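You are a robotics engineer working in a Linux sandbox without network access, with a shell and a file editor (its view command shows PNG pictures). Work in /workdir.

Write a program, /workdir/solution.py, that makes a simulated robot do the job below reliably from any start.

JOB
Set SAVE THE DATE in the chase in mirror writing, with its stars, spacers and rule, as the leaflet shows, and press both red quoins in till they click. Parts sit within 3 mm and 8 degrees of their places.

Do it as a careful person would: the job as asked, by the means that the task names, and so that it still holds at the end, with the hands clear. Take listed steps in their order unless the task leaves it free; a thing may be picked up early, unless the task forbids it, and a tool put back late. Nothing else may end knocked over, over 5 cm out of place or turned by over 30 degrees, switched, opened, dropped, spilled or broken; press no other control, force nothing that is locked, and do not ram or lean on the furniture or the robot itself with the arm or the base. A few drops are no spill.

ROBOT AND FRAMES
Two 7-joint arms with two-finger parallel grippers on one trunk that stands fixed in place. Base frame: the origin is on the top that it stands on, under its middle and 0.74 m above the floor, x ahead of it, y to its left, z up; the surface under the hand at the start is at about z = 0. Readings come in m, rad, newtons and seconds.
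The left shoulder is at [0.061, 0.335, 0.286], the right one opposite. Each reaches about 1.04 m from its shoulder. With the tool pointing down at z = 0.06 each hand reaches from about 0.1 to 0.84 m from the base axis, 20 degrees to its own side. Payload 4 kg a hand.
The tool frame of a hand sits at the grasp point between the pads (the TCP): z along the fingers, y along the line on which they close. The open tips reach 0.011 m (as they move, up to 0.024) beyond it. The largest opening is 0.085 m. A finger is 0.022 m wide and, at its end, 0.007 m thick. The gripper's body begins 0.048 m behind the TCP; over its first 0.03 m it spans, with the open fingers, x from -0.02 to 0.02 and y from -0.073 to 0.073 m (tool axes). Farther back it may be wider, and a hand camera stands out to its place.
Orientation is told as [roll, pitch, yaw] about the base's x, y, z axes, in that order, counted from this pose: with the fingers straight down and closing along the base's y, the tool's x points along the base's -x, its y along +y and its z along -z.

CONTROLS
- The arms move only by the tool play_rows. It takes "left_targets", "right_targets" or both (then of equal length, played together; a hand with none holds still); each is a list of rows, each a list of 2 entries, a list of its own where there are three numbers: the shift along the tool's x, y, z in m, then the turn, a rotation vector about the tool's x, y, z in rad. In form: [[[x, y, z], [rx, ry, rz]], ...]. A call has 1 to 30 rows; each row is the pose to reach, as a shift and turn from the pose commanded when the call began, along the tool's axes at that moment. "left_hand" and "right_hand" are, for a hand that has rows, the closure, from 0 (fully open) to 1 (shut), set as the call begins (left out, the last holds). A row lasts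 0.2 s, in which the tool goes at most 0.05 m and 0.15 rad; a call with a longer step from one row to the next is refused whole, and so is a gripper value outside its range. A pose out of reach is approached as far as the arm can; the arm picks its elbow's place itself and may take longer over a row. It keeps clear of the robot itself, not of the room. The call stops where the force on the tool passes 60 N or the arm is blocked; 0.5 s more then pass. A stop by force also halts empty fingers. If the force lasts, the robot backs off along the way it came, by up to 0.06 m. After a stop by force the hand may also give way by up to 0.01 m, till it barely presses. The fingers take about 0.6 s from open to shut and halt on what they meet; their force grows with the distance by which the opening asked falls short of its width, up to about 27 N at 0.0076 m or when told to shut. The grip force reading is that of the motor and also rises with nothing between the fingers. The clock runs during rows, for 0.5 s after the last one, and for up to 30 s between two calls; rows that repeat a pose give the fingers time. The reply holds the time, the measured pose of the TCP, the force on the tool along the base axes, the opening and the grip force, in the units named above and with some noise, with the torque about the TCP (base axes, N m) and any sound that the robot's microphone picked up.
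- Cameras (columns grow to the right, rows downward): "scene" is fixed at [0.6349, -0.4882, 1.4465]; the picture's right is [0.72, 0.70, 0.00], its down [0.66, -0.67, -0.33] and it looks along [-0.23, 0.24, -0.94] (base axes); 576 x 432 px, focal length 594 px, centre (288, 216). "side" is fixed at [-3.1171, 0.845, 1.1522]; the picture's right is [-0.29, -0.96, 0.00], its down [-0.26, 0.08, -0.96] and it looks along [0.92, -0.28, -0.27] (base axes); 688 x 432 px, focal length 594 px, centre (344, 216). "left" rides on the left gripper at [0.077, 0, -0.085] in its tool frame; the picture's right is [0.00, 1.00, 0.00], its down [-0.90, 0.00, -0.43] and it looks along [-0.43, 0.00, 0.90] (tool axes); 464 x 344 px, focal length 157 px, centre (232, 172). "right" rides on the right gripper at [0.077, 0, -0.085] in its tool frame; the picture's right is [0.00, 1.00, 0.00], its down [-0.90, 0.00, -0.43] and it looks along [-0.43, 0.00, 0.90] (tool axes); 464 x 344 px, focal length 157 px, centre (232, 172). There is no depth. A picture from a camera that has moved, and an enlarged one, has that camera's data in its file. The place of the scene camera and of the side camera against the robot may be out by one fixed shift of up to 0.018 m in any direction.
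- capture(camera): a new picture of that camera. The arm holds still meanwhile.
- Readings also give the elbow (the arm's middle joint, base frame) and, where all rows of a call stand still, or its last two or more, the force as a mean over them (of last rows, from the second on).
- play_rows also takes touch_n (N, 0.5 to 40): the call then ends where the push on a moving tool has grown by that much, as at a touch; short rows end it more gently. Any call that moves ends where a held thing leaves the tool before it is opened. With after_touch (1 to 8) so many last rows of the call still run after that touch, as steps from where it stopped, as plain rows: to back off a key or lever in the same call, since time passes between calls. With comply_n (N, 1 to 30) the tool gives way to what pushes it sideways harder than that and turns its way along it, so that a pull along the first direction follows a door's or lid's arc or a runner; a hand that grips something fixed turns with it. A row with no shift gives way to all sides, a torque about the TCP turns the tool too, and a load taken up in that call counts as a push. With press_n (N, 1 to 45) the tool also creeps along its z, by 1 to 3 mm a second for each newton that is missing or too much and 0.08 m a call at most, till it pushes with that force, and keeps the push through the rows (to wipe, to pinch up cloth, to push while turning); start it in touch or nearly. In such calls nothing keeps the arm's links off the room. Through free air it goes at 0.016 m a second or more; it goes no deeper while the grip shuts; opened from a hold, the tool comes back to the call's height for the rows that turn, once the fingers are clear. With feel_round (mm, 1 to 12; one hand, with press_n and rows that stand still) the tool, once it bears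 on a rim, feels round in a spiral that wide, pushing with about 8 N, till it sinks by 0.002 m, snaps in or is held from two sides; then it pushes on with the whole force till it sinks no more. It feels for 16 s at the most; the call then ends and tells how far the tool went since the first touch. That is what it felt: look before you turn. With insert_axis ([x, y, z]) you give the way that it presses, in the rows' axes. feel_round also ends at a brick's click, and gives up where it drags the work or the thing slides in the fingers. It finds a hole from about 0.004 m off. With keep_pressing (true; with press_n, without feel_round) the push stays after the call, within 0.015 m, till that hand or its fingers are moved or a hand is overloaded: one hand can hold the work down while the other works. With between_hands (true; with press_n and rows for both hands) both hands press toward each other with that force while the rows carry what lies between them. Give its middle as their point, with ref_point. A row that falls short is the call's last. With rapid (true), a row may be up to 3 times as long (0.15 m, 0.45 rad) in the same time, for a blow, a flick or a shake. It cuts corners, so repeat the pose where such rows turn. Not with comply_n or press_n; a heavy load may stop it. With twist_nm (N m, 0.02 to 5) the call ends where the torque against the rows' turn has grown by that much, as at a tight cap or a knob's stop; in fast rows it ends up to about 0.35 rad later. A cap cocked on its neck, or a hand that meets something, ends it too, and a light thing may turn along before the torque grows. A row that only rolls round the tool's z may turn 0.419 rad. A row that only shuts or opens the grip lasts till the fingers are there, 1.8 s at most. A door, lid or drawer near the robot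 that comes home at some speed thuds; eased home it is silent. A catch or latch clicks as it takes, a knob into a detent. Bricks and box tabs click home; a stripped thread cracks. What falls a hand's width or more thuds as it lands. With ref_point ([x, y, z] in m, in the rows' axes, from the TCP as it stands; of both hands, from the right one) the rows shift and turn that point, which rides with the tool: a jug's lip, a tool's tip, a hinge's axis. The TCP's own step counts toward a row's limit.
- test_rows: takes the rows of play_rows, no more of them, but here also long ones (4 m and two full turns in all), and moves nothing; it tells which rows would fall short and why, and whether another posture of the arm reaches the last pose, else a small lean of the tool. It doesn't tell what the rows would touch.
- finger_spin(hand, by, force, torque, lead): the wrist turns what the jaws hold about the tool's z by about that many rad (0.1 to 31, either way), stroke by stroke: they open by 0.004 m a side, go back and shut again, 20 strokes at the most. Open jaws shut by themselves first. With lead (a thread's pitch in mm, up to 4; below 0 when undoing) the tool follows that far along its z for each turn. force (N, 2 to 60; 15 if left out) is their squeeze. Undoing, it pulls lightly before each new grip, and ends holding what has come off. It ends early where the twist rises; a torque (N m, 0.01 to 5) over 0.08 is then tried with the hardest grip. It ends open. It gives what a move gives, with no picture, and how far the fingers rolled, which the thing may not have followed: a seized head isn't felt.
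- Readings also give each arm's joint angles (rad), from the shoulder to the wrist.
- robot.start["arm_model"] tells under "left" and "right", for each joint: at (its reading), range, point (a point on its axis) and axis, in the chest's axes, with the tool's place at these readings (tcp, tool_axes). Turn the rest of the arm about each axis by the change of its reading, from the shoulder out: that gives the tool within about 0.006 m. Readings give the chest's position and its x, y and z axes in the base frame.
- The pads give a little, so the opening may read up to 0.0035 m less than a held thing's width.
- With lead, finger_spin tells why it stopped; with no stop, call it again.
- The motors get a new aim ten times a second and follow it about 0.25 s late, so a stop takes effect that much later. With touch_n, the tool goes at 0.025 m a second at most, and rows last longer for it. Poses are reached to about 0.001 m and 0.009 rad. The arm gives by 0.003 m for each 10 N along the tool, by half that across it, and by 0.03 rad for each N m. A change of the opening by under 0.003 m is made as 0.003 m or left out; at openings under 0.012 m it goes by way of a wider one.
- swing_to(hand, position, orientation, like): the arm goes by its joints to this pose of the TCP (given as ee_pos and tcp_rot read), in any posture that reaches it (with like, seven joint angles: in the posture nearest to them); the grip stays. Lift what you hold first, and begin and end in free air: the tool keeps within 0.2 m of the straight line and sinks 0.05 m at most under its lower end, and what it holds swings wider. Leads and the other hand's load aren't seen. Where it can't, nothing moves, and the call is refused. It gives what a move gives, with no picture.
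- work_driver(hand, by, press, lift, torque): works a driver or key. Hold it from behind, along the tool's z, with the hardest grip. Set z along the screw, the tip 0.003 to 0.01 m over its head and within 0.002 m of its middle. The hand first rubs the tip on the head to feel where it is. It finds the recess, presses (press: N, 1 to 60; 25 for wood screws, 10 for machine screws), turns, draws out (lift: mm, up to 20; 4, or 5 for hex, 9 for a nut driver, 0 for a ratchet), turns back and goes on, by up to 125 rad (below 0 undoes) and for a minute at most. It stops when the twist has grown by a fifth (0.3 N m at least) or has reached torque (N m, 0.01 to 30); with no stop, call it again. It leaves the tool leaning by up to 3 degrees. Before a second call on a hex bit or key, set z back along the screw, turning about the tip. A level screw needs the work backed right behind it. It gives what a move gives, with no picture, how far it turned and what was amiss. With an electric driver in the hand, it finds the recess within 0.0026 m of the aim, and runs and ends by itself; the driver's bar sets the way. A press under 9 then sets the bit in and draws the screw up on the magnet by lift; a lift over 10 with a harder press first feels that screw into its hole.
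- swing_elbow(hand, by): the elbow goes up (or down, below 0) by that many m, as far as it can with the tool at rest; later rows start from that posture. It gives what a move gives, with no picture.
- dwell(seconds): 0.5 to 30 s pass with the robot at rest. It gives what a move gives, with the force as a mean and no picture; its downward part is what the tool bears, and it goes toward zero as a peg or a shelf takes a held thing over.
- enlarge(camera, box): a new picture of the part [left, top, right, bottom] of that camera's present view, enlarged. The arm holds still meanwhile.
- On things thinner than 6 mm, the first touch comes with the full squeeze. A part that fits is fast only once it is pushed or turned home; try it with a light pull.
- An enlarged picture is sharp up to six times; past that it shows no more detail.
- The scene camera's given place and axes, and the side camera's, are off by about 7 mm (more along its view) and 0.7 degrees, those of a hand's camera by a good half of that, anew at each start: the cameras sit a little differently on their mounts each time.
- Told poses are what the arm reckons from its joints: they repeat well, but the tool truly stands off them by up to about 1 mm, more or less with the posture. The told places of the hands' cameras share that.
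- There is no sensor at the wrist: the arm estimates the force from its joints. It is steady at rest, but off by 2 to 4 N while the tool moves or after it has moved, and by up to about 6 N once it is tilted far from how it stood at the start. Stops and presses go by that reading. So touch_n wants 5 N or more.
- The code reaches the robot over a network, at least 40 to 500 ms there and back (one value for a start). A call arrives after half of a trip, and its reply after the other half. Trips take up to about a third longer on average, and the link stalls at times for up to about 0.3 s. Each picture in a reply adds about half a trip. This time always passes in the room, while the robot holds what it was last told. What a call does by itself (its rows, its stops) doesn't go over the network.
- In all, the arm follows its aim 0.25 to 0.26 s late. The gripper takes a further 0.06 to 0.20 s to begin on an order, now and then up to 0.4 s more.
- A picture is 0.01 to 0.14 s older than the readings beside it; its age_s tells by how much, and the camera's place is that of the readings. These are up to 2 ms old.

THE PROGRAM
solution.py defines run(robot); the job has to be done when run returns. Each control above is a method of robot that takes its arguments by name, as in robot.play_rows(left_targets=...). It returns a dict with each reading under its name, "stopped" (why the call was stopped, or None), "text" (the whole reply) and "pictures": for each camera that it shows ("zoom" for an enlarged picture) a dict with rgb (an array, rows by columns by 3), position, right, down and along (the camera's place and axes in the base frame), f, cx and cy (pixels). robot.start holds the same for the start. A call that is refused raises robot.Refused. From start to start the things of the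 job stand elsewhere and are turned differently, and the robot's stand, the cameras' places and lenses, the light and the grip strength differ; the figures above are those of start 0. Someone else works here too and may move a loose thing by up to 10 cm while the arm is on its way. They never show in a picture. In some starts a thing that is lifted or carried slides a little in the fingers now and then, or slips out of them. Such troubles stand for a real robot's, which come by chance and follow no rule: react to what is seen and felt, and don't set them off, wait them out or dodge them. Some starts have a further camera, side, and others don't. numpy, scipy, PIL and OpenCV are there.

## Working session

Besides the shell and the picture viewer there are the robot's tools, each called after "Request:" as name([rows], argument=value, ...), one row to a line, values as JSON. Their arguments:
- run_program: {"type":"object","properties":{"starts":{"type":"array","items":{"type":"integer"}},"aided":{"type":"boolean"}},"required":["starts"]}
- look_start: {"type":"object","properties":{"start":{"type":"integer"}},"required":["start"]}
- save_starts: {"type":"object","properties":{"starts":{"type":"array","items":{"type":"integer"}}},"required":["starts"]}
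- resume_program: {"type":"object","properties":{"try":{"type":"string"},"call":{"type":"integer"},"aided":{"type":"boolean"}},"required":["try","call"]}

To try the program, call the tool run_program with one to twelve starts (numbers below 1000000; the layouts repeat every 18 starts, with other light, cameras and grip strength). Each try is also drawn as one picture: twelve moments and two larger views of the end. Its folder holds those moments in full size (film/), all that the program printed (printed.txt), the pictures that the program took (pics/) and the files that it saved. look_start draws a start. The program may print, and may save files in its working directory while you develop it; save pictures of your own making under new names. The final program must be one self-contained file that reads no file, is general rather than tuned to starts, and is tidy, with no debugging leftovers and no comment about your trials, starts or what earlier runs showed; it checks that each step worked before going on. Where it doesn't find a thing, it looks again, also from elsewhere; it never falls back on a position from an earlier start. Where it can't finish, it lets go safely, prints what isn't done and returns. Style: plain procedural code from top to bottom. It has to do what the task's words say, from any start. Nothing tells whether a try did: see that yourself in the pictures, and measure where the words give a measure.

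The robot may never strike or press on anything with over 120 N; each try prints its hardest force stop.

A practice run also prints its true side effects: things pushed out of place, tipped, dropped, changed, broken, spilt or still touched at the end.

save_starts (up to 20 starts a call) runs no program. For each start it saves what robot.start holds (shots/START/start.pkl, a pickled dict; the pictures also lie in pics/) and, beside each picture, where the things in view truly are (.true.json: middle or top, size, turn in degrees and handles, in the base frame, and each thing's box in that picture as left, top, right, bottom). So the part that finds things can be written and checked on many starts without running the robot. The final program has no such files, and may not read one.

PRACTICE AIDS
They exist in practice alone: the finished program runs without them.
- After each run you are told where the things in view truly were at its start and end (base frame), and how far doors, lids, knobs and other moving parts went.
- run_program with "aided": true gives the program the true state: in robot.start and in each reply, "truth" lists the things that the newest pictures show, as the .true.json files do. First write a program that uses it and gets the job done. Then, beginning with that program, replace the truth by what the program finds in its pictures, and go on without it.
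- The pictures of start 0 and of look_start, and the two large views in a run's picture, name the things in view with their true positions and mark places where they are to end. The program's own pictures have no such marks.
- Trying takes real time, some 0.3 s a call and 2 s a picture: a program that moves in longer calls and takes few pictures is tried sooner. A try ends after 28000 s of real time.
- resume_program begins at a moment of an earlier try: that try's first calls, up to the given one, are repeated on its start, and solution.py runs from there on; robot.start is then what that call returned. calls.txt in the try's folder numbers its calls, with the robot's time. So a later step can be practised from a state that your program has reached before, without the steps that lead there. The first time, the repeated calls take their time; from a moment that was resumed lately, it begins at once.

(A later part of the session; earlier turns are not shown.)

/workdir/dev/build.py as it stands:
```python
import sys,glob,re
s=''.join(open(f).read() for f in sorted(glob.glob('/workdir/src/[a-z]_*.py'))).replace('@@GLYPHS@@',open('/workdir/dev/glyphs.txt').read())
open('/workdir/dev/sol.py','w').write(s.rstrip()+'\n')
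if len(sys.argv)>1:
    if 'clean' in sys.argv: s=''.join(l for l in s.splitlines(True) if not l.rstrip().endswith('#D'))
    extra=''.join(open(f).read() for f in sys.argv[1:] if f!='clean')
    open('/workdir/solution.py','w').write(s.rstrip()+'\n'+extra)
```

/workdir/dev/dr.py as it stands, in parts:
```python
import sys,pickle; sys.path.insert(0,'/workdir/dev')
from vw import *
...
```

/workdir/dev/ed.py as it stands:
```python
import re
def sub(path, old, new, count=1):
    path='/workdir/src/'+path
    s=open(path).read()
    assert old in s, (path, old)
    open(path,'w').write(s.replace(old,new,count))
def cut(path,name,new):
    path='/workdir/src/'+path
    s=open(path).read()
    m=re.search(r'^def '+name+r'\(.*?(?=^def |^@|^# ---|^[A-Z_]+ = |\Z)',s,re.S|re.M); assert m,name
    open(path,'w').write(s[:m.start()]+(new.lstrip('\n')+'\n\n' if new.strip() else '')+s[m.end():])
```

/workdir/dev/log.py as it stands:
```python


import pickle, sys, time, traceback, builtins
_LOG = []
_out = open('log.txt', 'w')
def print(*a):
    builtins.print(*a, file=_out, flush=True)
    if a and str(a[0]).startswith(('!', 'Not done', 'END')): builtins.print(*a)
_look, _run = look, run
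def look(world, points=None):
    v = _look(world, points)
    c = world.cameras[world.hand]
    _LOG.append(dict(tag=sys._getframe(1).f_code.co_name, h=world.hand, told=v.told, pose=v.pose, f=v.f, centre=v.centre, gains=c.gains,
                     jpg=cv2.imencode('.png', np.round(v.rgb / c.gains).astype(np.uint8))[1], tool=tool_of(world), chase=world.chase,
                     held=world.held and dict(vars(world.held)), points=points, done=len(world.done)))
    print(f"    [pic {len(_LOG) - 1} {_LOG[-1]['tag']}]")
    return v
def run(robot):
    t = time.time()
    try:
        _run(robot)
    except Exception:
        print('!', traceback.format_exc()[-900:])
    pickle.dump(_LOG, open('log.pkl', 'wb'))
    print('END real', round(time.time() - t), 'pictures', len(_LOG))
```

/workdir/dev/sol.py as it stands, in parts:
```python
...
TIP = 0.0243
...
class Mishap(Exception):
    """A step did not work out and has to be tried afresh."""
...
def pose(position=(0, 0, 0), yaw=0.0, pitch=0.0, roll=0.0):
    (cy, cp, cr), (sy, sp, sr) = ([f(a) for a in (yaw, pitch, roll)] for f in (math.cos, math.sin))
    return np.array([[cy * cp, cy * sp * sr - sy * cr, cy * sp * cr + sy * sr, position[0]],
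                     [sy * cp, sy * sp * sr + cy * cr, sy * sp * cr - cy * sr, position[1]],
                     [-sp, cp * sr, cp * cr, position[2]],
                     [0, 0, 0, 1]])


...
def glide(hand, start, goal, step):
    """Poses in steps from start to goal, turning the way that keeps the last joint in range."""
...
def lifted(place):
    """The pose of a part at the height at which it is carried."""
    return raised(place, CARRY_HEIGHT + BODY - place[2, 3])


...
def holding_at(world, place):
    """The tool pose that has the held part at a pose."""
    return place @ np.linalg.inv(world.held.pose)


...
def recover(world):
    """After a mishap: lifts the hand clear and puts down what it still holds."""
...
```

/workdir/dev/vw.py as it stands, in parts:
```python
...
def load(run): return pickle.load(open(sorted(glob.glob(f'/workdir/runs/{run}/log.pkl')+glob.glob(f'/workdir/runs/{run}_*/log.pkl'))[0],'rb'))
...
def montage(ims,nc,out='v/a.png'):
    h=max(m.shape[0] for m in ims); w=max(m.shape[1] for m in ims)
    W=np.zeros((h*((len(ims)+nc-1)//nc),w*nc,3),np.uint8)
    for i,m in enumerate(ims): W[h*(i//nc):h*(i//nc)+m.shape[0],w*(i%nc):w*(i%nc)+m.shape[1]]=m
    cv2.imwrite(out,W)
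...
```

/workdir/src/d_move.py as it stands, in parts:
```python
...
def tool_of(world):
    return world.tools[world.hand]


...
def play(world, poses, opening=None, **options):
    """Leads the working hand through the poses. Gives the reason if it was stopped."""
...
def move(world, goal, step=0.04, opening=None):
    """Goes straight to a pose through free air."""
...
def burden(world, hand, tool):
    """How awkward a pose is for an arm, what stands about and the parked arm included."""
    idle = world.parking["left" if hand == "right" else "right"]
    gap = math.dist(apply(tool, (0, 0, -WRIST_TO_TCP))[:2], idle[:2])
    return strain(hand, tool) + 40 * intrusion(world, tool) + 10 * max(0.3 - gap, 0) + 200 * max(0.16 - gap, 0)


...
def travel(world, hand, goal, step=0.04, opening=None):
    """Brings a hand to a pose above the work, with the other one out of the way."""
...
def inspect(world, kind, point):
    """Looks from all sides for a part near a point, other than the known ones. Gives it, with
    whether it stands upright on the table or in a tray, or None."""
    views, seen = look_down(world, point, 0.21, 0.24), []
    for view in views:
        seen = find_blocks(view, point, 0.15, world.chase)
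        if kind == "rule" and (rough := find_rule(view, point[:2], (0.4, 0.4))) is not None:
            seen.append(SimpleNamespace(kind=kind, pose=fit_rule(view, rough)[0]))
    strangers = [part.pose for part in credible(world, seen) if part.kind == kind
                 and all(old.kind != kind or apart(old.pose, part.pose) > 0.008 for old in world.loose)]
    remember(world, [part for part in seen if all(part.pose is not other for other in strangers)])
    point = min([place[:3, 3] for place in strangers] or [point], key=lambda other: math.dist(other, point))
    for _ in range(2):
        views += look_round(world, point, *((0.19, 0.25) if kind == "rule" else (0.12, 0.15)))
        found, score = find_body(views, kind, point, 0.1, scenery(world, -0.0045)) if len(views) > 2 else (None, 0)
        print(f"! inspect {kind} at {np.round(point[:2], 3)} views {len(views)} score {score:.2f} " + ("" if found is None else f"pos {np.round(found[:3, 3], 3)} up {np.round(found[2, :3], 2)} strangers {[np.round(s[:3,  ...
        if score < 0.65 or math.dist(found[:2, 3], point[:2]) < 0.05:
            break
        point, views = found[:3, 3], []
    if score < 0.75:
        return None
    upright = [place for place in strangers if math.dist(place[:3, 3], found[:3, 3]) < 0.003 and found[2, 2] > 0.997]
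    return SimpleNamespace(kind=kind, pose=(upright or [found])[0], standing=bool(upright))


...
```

View /workdir/runs/017_start13/film.png

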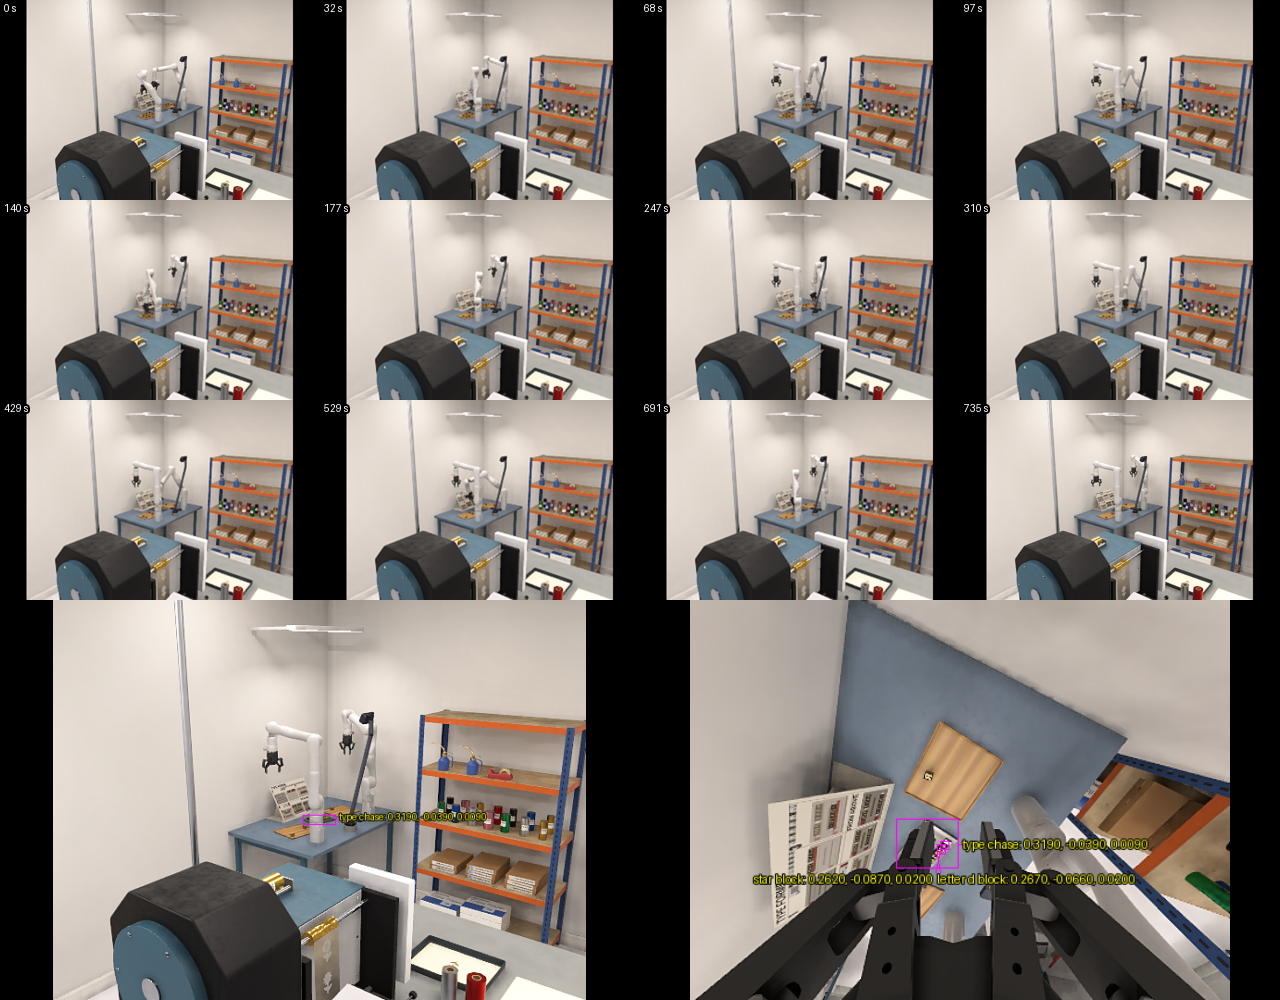

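```bash
cd /workdir; ls runs/017_start13 runs/017_start13/film; cat runs/017_start13/printed.txt | tail -20; grep -n "rule" -A12 runs/017_start13/log.txt | sed -n 1,150p | cut -c1-220
```

```text
runs/017_start13:
calls.txt
film
film.png
log.pkl
log.txt
pics
printed.txt
solution.py

runs/017_start13/film:
00_0s.png
01_32s.png
02_68s.png
03_97s.png
04_140s.png
05_177s.png
06_247s.png
07_310s.png
08_429s.png
09_529s.png
10_691s.png
11_735s.png
! mishap at 508.0: the rule has slipped out of the fingers
! inspect rule at [0.442 0.002] views 4 score 0.92 pos [ 0.433 -0.001  0.003] up [-0.   -1.    0.01] strangers [[0.442, 0.002, 0.02]]
! rule: right cost 19.68 pick [-0.37 -0.01] twist 0.8 clock 520.8 relay steps 1 to [0.5  0.28 0.  ] lean 1.20 twist -0.7
! inspect rule at [0.498 0.289] views 4 score 0.85 pos [0.498 0.291 0.06 ] up [1.   0.01 0.  ] strangers []
! rule: left cost 4.85 pick [-0.47  0.01] twist 1.9 clock 579.4 relay steps 0 to [ 0.12 -0.2   0.  ] lean 1.10 twist -1.6
! inspect rule at [ 0.118 -0.2  ] views 5 score 0.79 pos [ 0.118 -0.199  0.023] up [0.03 0.   1.  ] strangers [[0.118, -0.2, 0.02]]
! 690.0 heard: snap
! 721.5 heard: snap
END real 682 pictures 106
33:loose spacer(0.226,0.258,-106) quoin(0.345,0.179,-100) spacer(0.290,0.247,-100) V(0.356,0.236,-102) E(0.216,0.201,-106) A(0.300,0.304,-105) A(0.235,0.315,-92) O(0.244,0.373,-94) N(0.281,0.190,-97) E(0.365,0.293,-99) s
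34-S: right cost 0.00 pick [-0.  0.] twist 1.3 clock 70.4
35-   travel right [ 0.336 -0.305  0.082] sag 0.001 q [0.325, 0.365, 0.304, 2.372, -0.26, 0.433, 1.634]
36-    [pic 15 sight]
37-  seen S off [-0.1 -0.1  0. ] turn -1.0
38-  gripped 0.0252 for 0.0254 err [[0.2, -0.3, -0.0], [4.0, 0.0, 1.8]]
39-   travel right [ 0.34  -0.121  0.082] sag 0.003 q [0.894, 0.478, 0.344, 2.147, -0.304, 0.564, 0.986]
40-    [pic 16 fitted]
41-  chase off [ 0.72 -0.99] turn -0.60
42-    [pic 17 locate_held]
43-  tilted [[1.1, -0.7, -0.9], [0.0, -17.5, 0.1]] support 0.85
44-  held [[-0.0, -0.7, 0.4], [-0.0, -0.0, 4.3]] support 0.78 in tool y -0.67
45-  mouth [[0.8, 0.1, -0.4], [-1.0, 0.0, -4.2]]
--
303:rule: right cost 1.12 pick [-0.  0.] twist 0.8 clock 498.4
304-   travel right [0.45  0.005 0.082] sag 0.005 q [0.583, 0.744, -0.208, 1.562, 0.187, 0.857, 0.668]
305-    [pic 79 sight]
306:  seen rule off [ 7.  -0.1  0. ] turn -0.1
307-  gripped 0.0079 for 0.0080 err [[0.1, 0.3, -0.4], [-0.0, -2.0, -7.6]]
308-  508.0 stopped in row 4 (right hand): the held thing left the tool; the commanded pose is now the measured one
309:! mishap at 508.0: the rule has slipped out of the fingers
310-   travel right [ 0.421 -0.058  0.21 ] sag 0.001 q [0.543, 0.433, -0.147, 1.639, 0.072, 1.073, 0.391]
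311-    [pic 80 look_from]
312-   travel right [ 0.278 -0.044  0.19 ] sag 0.002 q [0.668, 0.286, -0.307, 1.951, 0.105, 0.922, 0.487]
313-    [pic 81 look_from]
314-   travel right [0.391 0.127 0.19 ] sag 0.001 q [0.99, 0.696, 0.091, 1.229, -0.061, 1.22, -0.981]
315-    [pic 82 look_from]
316-   travel right [ 0.374 -0.155  0.19 ] sag 0.000 q [0.614, 0.258, 0.129, 1.976, -0.04, 0.906, -0.557]
317-    [pic 83 look_from]
318:! inspect rule at [0.442 0.002] views 4 score 0.92 pos [ 0.433 -0.001  0.003] up [-0.   -1.    0.01] strangers [[0.442, 0.002, 0.02]]
319:  check rule [[-67.7, 100.7, -25.1], [-225.0, 2100.7, -2113.7]]
320:! rule: right cost 19.68 pick [-0.37 -0.01] twist 0.8 clock 520.8 relay steps 1 to [0.5  0.28 0.  ] lean 1.20 twist -0.7
321-   travel right [0.444 0.019 0.167] sag 0.002 q [0.791, 0.826, -0.15, 1.129, 0.307, 1.491, 0.539]
322-  gripped 0.023 for 0.0230 err [[-0.7, 0.1, -0.9], [-1.3, 2.1, 6.2]]
323-   travel right [0.475 0.274 0.167] sag -0.001 q [1.145, 0.977, 0.192, 0.801, 0.112, 1.129, -0.869]
324-  set down False [[-0.3, -0.2, 0.5], [-3.0, 2.0, 2.0]] z -0.5 q [1.806, 1.391, 0.944, 1.426, 0.904, 0.342, -2.304]
325-   travel left [0.459 0.338 0.21 ] sag -0.000 q [-0.01, 0.314, 0.021, 1.813, -0.01, 1.011, 0.929]
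326-    [pic 84 look_from]
327-   travel left [0.338 0.231 0.19 ] sag 0.000 q [0.251, 0.138, -0.096, 2.138, 0.017, 0.869, 0.536]
328-    [pic 85 look_from]
329-   travel left [0.512 0.333 0.19 ] sag 0.001 q [-0.012, 0.454, -0.005, 1.663, 0.005, 1.026, 0.894]
330-    [pic 86 look_from]
331-   travel left [0.352 0.376 0.19 ] sag 0.000 q [0.122, 0.129, 0.323, 2.155, -0.058, 0.86, -0.461]
332-    [pic 87 look_from]
333:! inspect rule at [0.498 0.289] views 4 score 0.85 pos [0.498 0.291 0.06 ] up [1.   0.01 0.  ] strangers []
334:  check rule [[-365.9, 85.1, 31.3], [400.7, -1528.1, 391.9]]
335:! rule: left cost 4.85 pick [-0.47  0.01] twist 1.9 clock 579.4 relay steps 0 to [ 0.12 -0.2   0.  ] lean 1.10 twist -1.6
336-   travel left [0.494 0.309 0.167] sag 0.004 q [0.075, 0.459, 0.386, 1.857, -0.637, 0.977, -1.133]
337-  gripped 0.0079 for 0.0080 err [[-0.4, 0.0, -0.1], [-0.4, 2.3, 1.8]]
338-   travel left [ 0.149 -0.196  0.167] sag 0.050 q [0.773, 0.883, -0.881, 1.339, 0.314, 1.173, 1.463]
339-  set down True [[2.7, -0.1, -0.4], [1.4, 7.8, 7.1]] z 2.6 q [0.754, 1.335, -0.394, 1.126, -0.564, 1.363, 2.361]
340-   travel left [ 0.182 -0.195  0.21 ] sag 0.002 q [1.309, 0.627, -0.059, 1.295, 0.038, 1.227, 1.689]
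341-    [pic 88 look_from]
342-   travel left [ 0.221 -0.064  0.19 ] sag 0.001 q [1.073, 0.403, -0.147, 1.761, 0.075, 0.976, 2.217]
343-    [pic 89 look_from]
344-   travel left [ 0.183 -0.229  0.19 ] sag 0.003 q [1.286, 0.726, -0.127, 1.18, 0.086, 1.246, 2.049]
345-    [pic 90 look_from]
346-   travel left [ 0.289 -0.193  0.19 ] sag 0.002 q [1.278, 0.714, 0.244, 1.206, -0.173, 1.239, 0.827]
347-    [pic 91 look_from]
--
350:! inspect rule at [ 0.118 -0.2  ] views 5 score 0.79 pos [ 0.118 -0.199  0.023] up [0.03 0.   1.  ] strangers [[0.118, -0.2, 0.02]]
351:rule: left cost 0.17 pick [-0.  0.] twist 1.6 clock 636.6
352-   travel left [ 0.118 -0.2    0.082] sag 0.026 q [1.827, 0.834, 0.649, 1.51, -0.564, 0.995, -1.147]
353-    [pic 93 sight]
354:  seen rule off [-0.7  0.2  0. ] turn -0.0
355-  gripped 0.0079 for 0.0080 err [[-0.1, 0.2, -0.2], [3.0, -0.0, -0.2]]
356-   travel left [ 0.319 -0.039  0.082] sag 0.000 q [1.035, 0.616, 0.11, 1.812, -0.093, 0.717, 0.967]
357-    [pic 94 fitted]
358-  chase off [-0.65 -0.15] turn 0.08
359-    [pic 95 locate_held]
360-  held [[0.3, 0.3, -0.0], [-0.0, 0.0, 2.4]] support 0.82 in tool y 0.48
361-  mouth [[-0.2, 1.0, -0.6], [1.0, 2.0, 1.7]]
362-  down True [[0.0, 0.3, -0.1], [0.0, 2.0, -3.3]] F [0.7, 2.2, -1.9]
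363-    [pic 96 check]
364:  support rule 0.98
365:  check rule [[-0.1, 0.3, 0.0], [0.0, 0.0, -2.9]]
366-quoin: left cost 0.00 pick [-0.  0.] twist -1.3 clock 664.0
367-   travel left [0.347 0.183 0.082] sag 0.001 q [0.536, 0.428, 0.091, 2.227, -0.087, 0.49, 1.372]
368-    [pic 97 sight]
369-  seen quoin off [ 1.7 -1.  -0. ] turn 0.7
370-  gripped 0.0252 for 0.0254 err [[0.0, -0.4, -0.5], [-4.0, 1.0, 1.3]]
371-   travel left [0.382 0.032 0.082] sag 0.000 q [0.791, 0.6, 0.073, 1.847, -0.072, 0.703, 1.164]
372-    [pic 98 fitted]
373-  chase off [-0.42  0.35] turn 0.08
374-    [pic 99 locate_held]
375-  held [[-0.0, 0.3, 0.2], [0.0, 0.0, -5.6]] support 0.51 in tool y 0.46
376-  mouth [[0.1, 0.3, -0.4], [-3.0, -1.0, -4.1]]
377-  down True [[-0.4, 0.4, 1.4], [2.0, -5.0, 2.9]] F [-0.2, 0.1, 0.2]
--
436:  support rule 0.91
437:  check rule [[-0.5, 0.3, 0.0], [0.0, 0.0, -4.2]]
438-  support quoin 0.47
439-  check quoin [[-0.2, 0.1, 0.0], [0.0, 0.0, 2.5]]
440-  support quoin 0.49
441-  check quoin [[-0.5, 1.1, 0.0], [0.0, 0.0, -19.4]]
442-END real 682 pictures 106
```

```bash
cd /workdir; cat > dev/ends.py <<'EOF'
"python3 dev/ends.py runprefix : the first review picture of each try"
import sys,glob,cv2,numpy as np
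sys.path.insert(0,'/workdir/dev')
from vw import load,montage
ims=[]
for d in sorted(glob.glob(f'/workdir/runs/{sys.argv[1]}_*')):
    L=load(d.split('/')[-1])
    es=[e for e in L if e['tag']=='look_from' and e['done']==19] or L[-1:]
    m=np.ascontiguousarray(cv2.imdecode(es[0]['jpg'],1)[...,::-1]); m=cv2.resize(m,(464,344),interpolation=cv2.INTER_AREA)
    cv2.putText(m,d.split('/')[-1],(3,14),0,0.5,(0,255,0),1); ims.append(m)
montage(ims,3 if len(ims)<7 else 4)
EOF
python3 dev/ends.py 017
```

```text
(no output)
```

View /workdir/v/a.png

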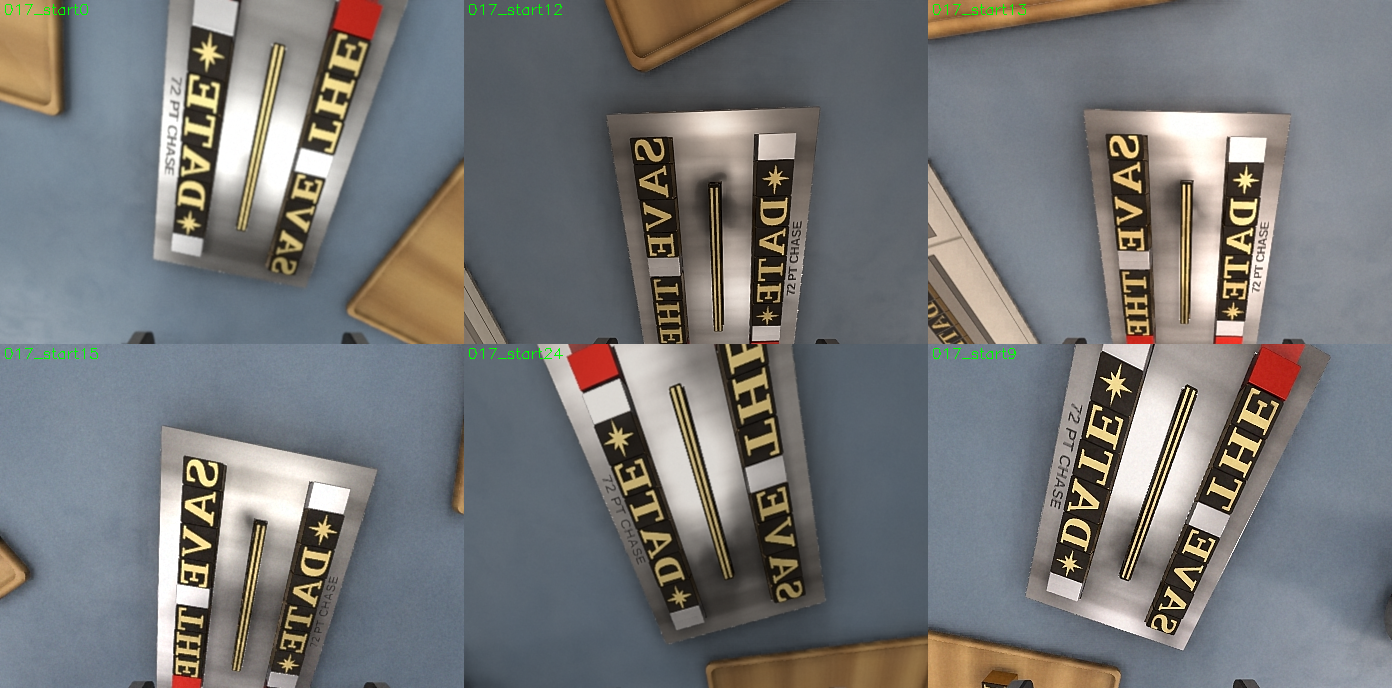

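```bash
cd /workdir; cat > /tmp/e.py <<'EOF'
import sys; sys.path.insert(0,'/workdir/dev')
from ed import *
sub('d_move.py','''    if score < 0.75:
        return None
    upright = [place for place in strangers if math.dist(place[:3, 3], found[:3, 3]) < 0.003 and found[2, 2] > 0.997]
    return SimpleNamespace(kind=kind, pose=(upright or [found])[0], standing=bool(upright))
''','''    for place in strangers if score > 0.6 else []:
        if math.dist(place[:3, 3], found[:3, 3]) < 0.004 and found[2, 2] > 0.997:
            return SimpleNamespace(kind=kind, pose=place, standing=True)
    return SimpleNamespace(kind=kind, pose=found, standing=False) if score > 0.75 else None
''')
EOF
python3 /tmp/e.py
cat > dev/x_drop.py <<'EOF'


_put, _check, _fill, _seen = put, check, fill, {}
_rng = None
def put(world, place):
    global _rng
    _rng = _rng or np.random.default_rng(int(abs(world.chase[0, 3]) * 1e6))
    if id(place) not in _seen:
        _seen[id(place)] = _rng.choice(['drop', 'false', 'none'], p=[0.9, 0.1, 0] if place.kind in ('rule', 'quoin') else [0.45, 0.08, 0.47])
        if _seen[id(place)] == 'drop':
            goal = holding_at(world, lifted(world.chase @ place.pose))
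            poses = glide(world.hand, tool_of(world), goal, 0.03)
            k = int(_rng.choice([0, _rng.integers(len(poses)), max(len(poses) - 1 - _rng.integers(4), 0)], p=[0.15, 0.4, 0.45]))
            if k > 0:
                travel(world, world.hand, poses[k - 1], 0.03)
            if _rng.random() < 0.6:
                t = tool_of(world) @ pose((0, 0, TIP)) @ pose((0, 0, 0), 0, _rng.uniform(-0.3, 0.3), _rng.uniform(-0.3, 0.3) * (place.kind != 'rule')) @ pose((0, 0, -TIP))
                if burden(world, world.hand, t) < 1 and place.kind != 'rule':
                    move(world, t)
            held, world.held = world.held, None
            world.trail = [(tool_of(world) @ held.pose)[:3, 3]] + world.trail[:1]
            play(world, glide(world.hand, tool_of(world), poses[min(k + 1, len(poses) - 1)], 0.03), 0.06)
            raise Mishap(f'DROPPED {place.kind}')
    return _put(world, place)
def check(world, place):
    if _seen.get(id(place)) == 'false':
        _seen[id(place)] = 'none'
        raise Mishap(f'FALSE CHECK {place.kind}')
    return _check(world, place)
def fill(world, place):
    try:
        _fill(world, place)
    except Stuck as reason:
        print('! STUCK', reason)
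        with suppress(Mishap, Stuck): recover(world)
        world.trail, world.tried, world.mirages = [], [], []
    pickle.dump(_LOG, open('log.pkl', 'wb'))
EOF
sed -i "s/if a and str(a\[0\]).startswith(('!', 'Not done', 'END')): builtins.print(\*a)/if a and str(a[0]).startswith(_SHOWN): builtins.print(*a)/; s/^_LOG = \[\]/_LOG, _SHOWN = [], ('!', 'Not done', 'END')/" dev/log.py
echo "_SHOWN = ('! STUCK', '! Trace', 'Not done', 'END')" >> dev/x_drop.py
python3 dev/build.py dev/log.py dev/x_drop.py && python3 -c "import solution" && rm -f log.txt
```

```text
(no output)
```

Request:
run_program(starts=[1,5,8,10,19,22])

```text
start 1: the program ran to its end; ended at 4169 s after 2392 calls; force stops 0; side effects: none; picture: runs/018_start1/film.png
truly, at the start (base frame, m): type chase middle [0.327, -0.04, 0.009], turned -169.0 degrees; letter s block middle [0.404, -0.248, 0.017], turned -90.0 degrees; letter a block middle [0.26, 0.252, 0.017], turned -68.0 degrees; letter v block middle [0.402, 0.229, 0.017], turned -78.0 degrees; letter e block middle [0.387, 0.285, 0.017], turned -74.0 degrees; spacer block middle [0.337, -0.191, 0.015], turned -80.0 degrees; letter t block middle [0.404, -0.306, 0.017], turned -95.0 degrees; letter h block middle [0.405, -0.364, 0.017], turned -89.0 degrees; letter e block middle [0.47, -0.305, 0.017], turned -90.0 degrees; spacer block middle [0.338, 0.213, 0.015], turned -76.0 degrees; star block middle [0.309, 0.325, 0.017], turned -71.0 degrees; letter d block middle [0.469, -0.189, 0.017], turned -98.0 degrees; letter a block middle [0.323, 0.269, 0.017], turned -81.0 degrees; letter t block middle [0.339, -0.365, 0.017], turned -83.0 degrees; letter e block middle [0.289, 0.14, 0.017], turned -82.0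 degrees; star block middle [0.403, -0.19, 0.017], turned -81.0 degrees
truly, at the end (base frame, m): type chase middle [0.327, -0.04, 0.009], turned -169.0 degrees; letter s block middle [0.254, -0.096, 0.02], turned -169.0 degrees; letter a block middle [0.301, -0.002, 0.02], turned -169.0 degrees; letter v block middle [0.295, -0.088, 0.02], turned -169.0 degrees; letter e block middle [0.316, -0.084, 0.02], turned -169.0 degrees; spacer block middle [0.381, 0.013, 0.018], turned 10.0 degrees; letter t block middle [0.352, -0.077, 0.02], turned -169.0 degrees; letter h block middle [0.374, -0.073, 0.02], turned -169.0 degrees; letter e block middle [0.157, 0.04, 0.012], turned -71.0 degrees; spacer block middle [0.334, -0.081, 0.018], turned 11.0 degrees; star block middle [0.258, -0.009, 0.02], turned -169.0 degrees; letter d block middle [0.279, -0.006, 0.02], turned -169.0 degrees; letter a block middle [0.273, -0.092, 0.02], turned -169.0 degrees; letter t block middle [0.322, 0.002, 0.02], turned -169.0 degrees; letter e block middle [0.395, -0.069, 0.02], turned -169.0 degrees; star block middle [0.361, 0.01, 0.02], turned -170.0 degrees
! STUCK no E is to be found
! STUCK no quoin is to be found
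Not done: the quoin at [-0.081  0.042] in the chase
Not done: the quoin at [-0.081 -0.042] in the chase
END real 4299 pictures 779

start 5: the program ran to its end; ended at 1565 s after 787 calls; force stops 0; side effects: none; picture: runs/018_start5/film.png
truly, at the start (base frame, m): type chase middle [0.269, 0.174, 0.009], turned -169.0 degrees; letter s block middle [0.243, -0.087, 0.017], turned -101.0 degrees; letter a block middle [0.31, 0.466, 0.017], turned -78.0 degrees; letter v block middle [0.446, 0.418, 0.017], turned -88.0 degrees; letter e block middle [0.442, 0.476, 0.017], turned -85.0 degrees; spacer block middle [0.188, -0.018, 0.015], turned -91.0 degrees; letter t block middle [0.233, -0.144, 0.017], turned -106.0 degrees; letter h block middle [0.222, -0.201, 0.017], turned -100.0 degrees; letter e block middle [0.297, -0.156, 0.017], turned -101.0 degrees; spacer block middle [0.381, 0.413, 0.015], turned -87.0 degrees; star block middle [0.372, 0.529, 0.017], turned -81.0 degrees; letter d block middle [0.318, -0.042, 0.017], turned -109.0 degrees; letter a block middle [0.376, 0.471, 0.017], turned -91.0 degrees; letter t block middle [0.157, -0.189, 0.017], turned -94.0 degrees; letter e block middle [0.319, 0.35, 0.017], turned -92.0 degrees; star block middle [0.253, -0.03, 0.017], turned -92.0 degrees
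truly, at the end (base frame, m): type chase middle [0.269, 0.174, 0.009], turned -169.0 degrees; letter s block middle [0.197, 0.117, 0.02], turned -169.0 degrees; letter a block middle [0.243, 0.212, 0.02], turned -169.0 degrees; letter v block middle [0.239, 0.126, 0.02], turned -169.0 degrees; letter e block middle [0.285, 0.22, 0.02], turned -169.0 degrees; spacer block middle [0.181, 0.2, 0.018], turned -169.0 degrees; letter t block middle [0.295, 0.136, 0.02], turned -169.0 degrees; letter h block middle [0.317, 0.141, 0.02], turned -169.0 degrees; letter e block middle [0.338, 0.145, 0.02], turned -169.0 degrees; spacer block middle [0.277, 0.133, 0.018], turned -169.0 degrees; star block middle [0.305, 0.224, 0.02], turned 11.0 degrees; letter d block middle [0.222, 0.208, 0.02], turned -169.0 degrees; letter a block middle [0.216, 0.121, 0.02], turned -169.0 degrees; letter t block middle [0.265, 0.217, 0.02], turned -169.0 degrees; letter e block middle [0.26, 0.129, 0.02], turned -169.0 degrees; star block middle [0.2, 0.204, 0.02], turned -169.0 degrees
END real 1379 pictures 208

start 8: the program ran to its end; ended at 4108 s after 2070 calls; force stops 0; side effects: none; picture: runs/018_start8/film.png
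truly, at the start (base frame, m): type chase middle [0.284, 0.002, 0.009], turned -82.0 degrees; letter s block middle [0.254, -0.248, 0.017], turned -83.0 degrees; letter a block middle [0.215, 0.342, 0.017], turned -93.0 degrees; letter v block middle [0.334, 0.261, 0.017], turned -103.0 degrees; letter e block middle [0.345, 0.318, 0.017], turned -99.0 degrees; spacer block middle [0.181, -0.199, 0.015], turned -73.0 degrees; letter t block middle [0.261, -0.305, 0.017], turned -88.0 degrees; letter h block middle [0.269, -0.363, 0.017], turned -82.0 degrees; letter e block middle [0.327, -0.297, 0.017], turned -83.0 degrees; spacer block middle [0.269, 0.273, 0.015], turned -101.0 degrees; star block middle [0.29, 0.387, 0.017], turned -95.0 degrees; letter d block middle [0.311, -0.182, 0.017], turned -91.0 degrees; letter a block middle [0.28, 0.33, 0.017], turned -106.0 degrees; letter t block middle [0.204, -0.372, 0.017], turned -76.0 degrees; letter e block middle [0.194, 0.228, 0.017], turned -107.0 degrees; star block middle [0.246, -0.19, 0.017], turned -74.0 degrees
truly, at the end (base frame, m): type chase middle [0.284, 0.002, 0.009], turned -82.0 degrees; letter s block middle [0.337, -0.073, 0.02], turned -82.0 degrees; letter a block middle [0.334, -0.054, 0.02], turned -82.0 degrees; letter v block middle [0.331, -0.031, 0.02], turned -82.0 degrees; letter e block middle [0.317, 0.069, 0.02], turned -82.0 degrees; spacer block middle [0.233, 0.057, 0.018], turned 98.0 degrees; letter t block middle [0.323, 0.026, 0.02], turned -81.0 degrees; letter h block middle [0.039, 0.121, 0.012], turned 164.0 degrees; letter e block middle [0.328, -0.01, 0.02], turned -81.0 degrees; spacer block middle [0.326, 0.008, 0.018], turned 99.0 degrees; star block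 middle [0.236, 0.038, 0.02], turned -82.0 degrees; letter d block middle [0.248, -0.044, 0.02], turned -82.0 degrees; letter a block middle [0.245, -0.022, 0.02], turned -82.0 degrees; letter t block middle [0.242, -0.001, 0.02], turned -82.0 degrees; letter e block middle [0.14, 0.082, 0.012], turned -99.0 degrees; star block middle [0.251, -0.066, 0.02], turned -82.0 degrees
! STUCK no H is to be found
! STUCK no E is to be found
! STUCK the rule cannot be set: the arm falls short
! STUCK the quoin cannot be set: the arm falls short
! STUCK the quoin cannot be set: the arm falls short
Not done: the spacer at [-0.064 -0.042] in the chase
Not done: the star at [-0.045 -0.042] in the chase
Not done: the spacer at [-0.064 -0.042] in the chase
Not done: the rule at [0. 0.] in the chase
Not done: the quoin at [-0.081  0.042] in the chase
Not done: the quoin at [-0.081 -0.042] in the chase
END real 4095 pictures 638

start 10: the program ran to its end; ended at 2196 s after 1260 calls; force stops 0; side effects: none; picture: runs/018_start10/film.png
truly, at the start (base frame, m): type chase middle [0.332, -0.022, 0.009], turned -89.0 degrees; letter s block middle [0.304, -0.324, 0.017], turned -65.0 degrees; letter a block middle [0.318, 0.332, 0.017], turned -106.0 degrees; letter v block middle [0.416, 0.226, 0.017], turned -116.0 degrees; letter e block middle [0.439, 0.279, 0.017], turned -113.0 degrees; spacer block middle [0.219, -0.3, 0.015], turned -55.0 degrees; letter t block middle [0.329, -0.376, 0.017], turned -70.0 degrees; letter h block middle [0.354, -0.428, 0.017], turned -64.0 degrees; letter e block middle [0.388, -0.347, 0.017], turned -65.0 degrees; spacer block middle [0.356, 0.253, 0.015], turned -115.0 degrees; star block middle [0.402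, 0.359, 0.017], turned -109.0 degrees; letter d block middle [0.338, -0.243, 0.017], turned -73.0 degrees; letter a block middle [0.379, 0.306, 0.017], turned -119.0 degrees; letter t block middle [0.295, -0.457, 0.017], turned -58.0 degrees; letter e block middle [0.272, 0.226, 0.017], turned -120.0 degrees; star block middle [0.279, -0.271, 0.017], turned -56.0 degrees
truly, at the end (base frame, m): type chase middle [0.332, -0.022, 0.009], turned -89.0 degrees; letter s block middle [0.376, -0.103, 0.02], turned -89.0 degrees; letter a block middle [0.375, -0.084, 0.02], turned -89.0 degrees; letter v block middle [0.375, -0.061, 0.02], turned -89.0 degrees; letter e block middle [0.375, -0.039, 0.02], turned -89.0 degrees; spacer block middle [0.29, 0.042, 0.018], turned -90.0 degrees; letter t block middle [0.374, -0.003, 0.02], turned -89.0 degrees; letter h block middle [0.373, 0.019, 0.02], turned -89.0 degrees; letter e block middle [0.468, 0.043, 0.012], turned -65.0 degrees; spacer block middle [0.375, -0.022, 0.018], turned -89.0 degrees; star block middle [0.292, -0.085, 0.02], turned -89.0 degrees; letter d block middle [0.291, -0.063, 0.02], turned -89.0 degrees; letter a block middle [0.291, -0.041, 0.02], turned -89.0 degrees; letter t block middle [0.291, -0.019, 0.02], turned -89.0 degrees; letter e block middle [0.29, 0.001, 0.02], turned -89.0 degrees; star block middle [0.29, 0.022, 0.02], turned -89.0 degrees
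! STUCK no rule is to be found
Not done: the E at [-0.062  0.042] in the chase
Not done: the quoin at [-0.081 -0.042] in the chase
END real 2116 pictures 361

start 19: the program ran to its end; ended at 3920 s after 1788 calls; force stops 0; side effects: none; picture: runs/018_start19/film.png
truly, at the start (base frame, m): type chase middle [0.327, -0.04, 0.009], turned -169.0 degrees; letter s block middle [0.404, -0.248, 0.017], turned -90.0 degrees; letter a block middle [0.26, 0.252, 0.017], turned -68.0 degrees; letter v block middle [0.402, 0.229, 0.017], turned -78.0 degrees; letter e block middle [0.387, 0.285, 0.017], turned -74.0 degrees; spacer block middle [0.337, -0.191, 0.015], turned -80.0 degrees; letter t block middle [0.404, -0.306, 0.017], turned -95.0 degrees; letter h block middle [0.405, -0.364, 0.017], turned -89.0 degrees; letter e block middle [0.47, -0.305, 0.017], turned -90.0 degrees; spacer block middle [0.338, 0.213, 0.015], turned -76.0 degrees; star block middle [0.309, 0.325, 0.017], turned -70.0 degrees; letter d block middle [0.469, -0.189, 0.017], turned -98.0 degrees; letter a block middle [0.323, 0.269, 0.017], turned -81.0 degrees; letter t block middle [0.339, -0.365, 0.017], turned -83.0 degrees; letter e block middle [0.289, 0.14, 0.017], turned -82.0 degrees; star block middle [0.403, -0.19, 0.017], turned -81.0 degrees
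truly, at the end (base frame, m): type chase middle [0.327, -0.04, 0.009], turned -169.0 degrees; letter s block middle [0.254, -0.095, 0.02], turned -169.0 degrees; letter a block middle [0.301, -0.002, 0.02], turned -169.0 degrees; letter v block middle [0.295, -0.088, 0.02], turned -169.0 degrees; letter e block middle [0.316, -0.084, 0.02], turned -169.0 degrees; spacer block middle [0.334, -0.081, 0.018], turned -169.0 degrees; letter t block middle [0.22, -0.26, 0.012], turned 132.0 degrees; letter h block middle [0.374, -0.073, 0.02], turned -169.0 degrees; letter e block middle [0.339, 0.006, 0.02], turned -170.0 degrees; spacer block middle [0.239, -0.013, 0.018], turned 11.0 degrees; star block middle [0.36, 0.009, 0.02], turned -170.0 degrees; letter d block middle [0.279, -0.006, 0.02], turned -169.0 degrees; letter a block middle [0.273, -0.092, 0.02], turned -169.0 degrees; letter t block middle [0.352, -0.078, 0.02], turned -169.0 degrees; letter e block middle [0.395, -0.07, 0.02], turned -169.0 degrees; star block middle [0.258, -0.01, 0.02], turned -169.0 degrees
! STUCK no T is to be found
! STUCK no rule is to be found
! STUCK the quoin cannot be set: the arm falls short
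Not done: the E at [-0.023 -0.042] in the chase
Not done: the star at [-0.045 -0.042] in the chase
Not done: the rule at [0. 0.] in the chase
Not done: the quoin at [-0.081  0.042] in the chase
Not done: the quoin at [-0.081 -0.042] in the chase
END real 3774 pictures 569

start 22: the program ran to its end; ended at 1688 s after 880 calls; force stops 0; side effects: none; picture: runs/018_start22/film.png
truly, at the start (base frame, m): type chase middle [0.311, -0.033, 0.009], turned -55.0 degrees; letter s block middle [0.301, -0.291, 0.017], turned -81.0 degrees; letter a block middle [0.313, 0.316, 0.017], turned -95.0 degrees; letter v block middle [0.429, 0.23, 0.017], turned -105.0 degrees; letter e block middle [0.441, 0.287, 0.017], turned -102.0 degrees; spacer block middle [0.226, -0.244, 0.015], turned -72.0 degrees; letter t block middle [0.31, -0.348, 0.017], turned -87.0 degrees; letter h block middle [0.319, -0.405, 0.017], turned -80.0 degrees; letter e block middle [0.375, -0.337, 0.017], turned -82.0 degrees; spacer block middle [0.364, 0.244, 0.015], turned -104.0 degrees; star block middle [0.39, 0.358, 0.017], turned -98.0 degrees; letter d block middle [0.356, -0.223, 0.017], turned -89.0 degrees; letter a block middle [0.377, 0.301, 0.017], turned -108.0 degrees; letter t block middle [0.254, -0.416, 0.017], turned -74.0 degrees; letter e block middle [0.287, 0.202, 0.017], turned -109.0 degrees; star block middle [0.291, -0.234, 0.017], turned -72.0 degrees
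truly, at the end (base frame, m): type chase middle [0.311, -0.033, 0.009], turned -55.0 degrees; letter s block middle [0.392, -0.076, 0.02], turned -55.0 degrees; letter a block middle [0.381, -0.06, 0.02], turned -55.0 degrees; letter v block middle [0.368, -0.041, 0.02], turned -55.0 degrees; letter e block middle [0.263, -0.038, 0.02], turned -55.0 degrees; spacer block middle [0.24, -0.005, 0.018], turned -55.0 degrees; letter t block middle [0.335, 0.006, 0.02], turned -55.0 degrees; letter h block middle [0.322, 0.024, 0.02], turned -55.0 degrees; letter e block middle [0.356, -0.023, 0.02], turned -55.0 degrees; spacer block middle [0.345, -0.009, 0.018], turned -55.0 degrees; star block middle [0.251, -0.021, 0.02], turned 125.0 degrees; letter d block middle [0.3, -0.09, 0.02], turned -55.0 degrees; letter a block middle [0.287, -0.072, 0.02], turned -55.0 degrees; letter t block middle [0.275, -0.055, 0.02], turned -55.0 degrees; letter e block middle [0.309, 0.042, 0.02], turned -55.0 degrees; star block middle [0.312, -0.108, 0.02], turned -55.0 degrees
END real 1444 pictures 208
```

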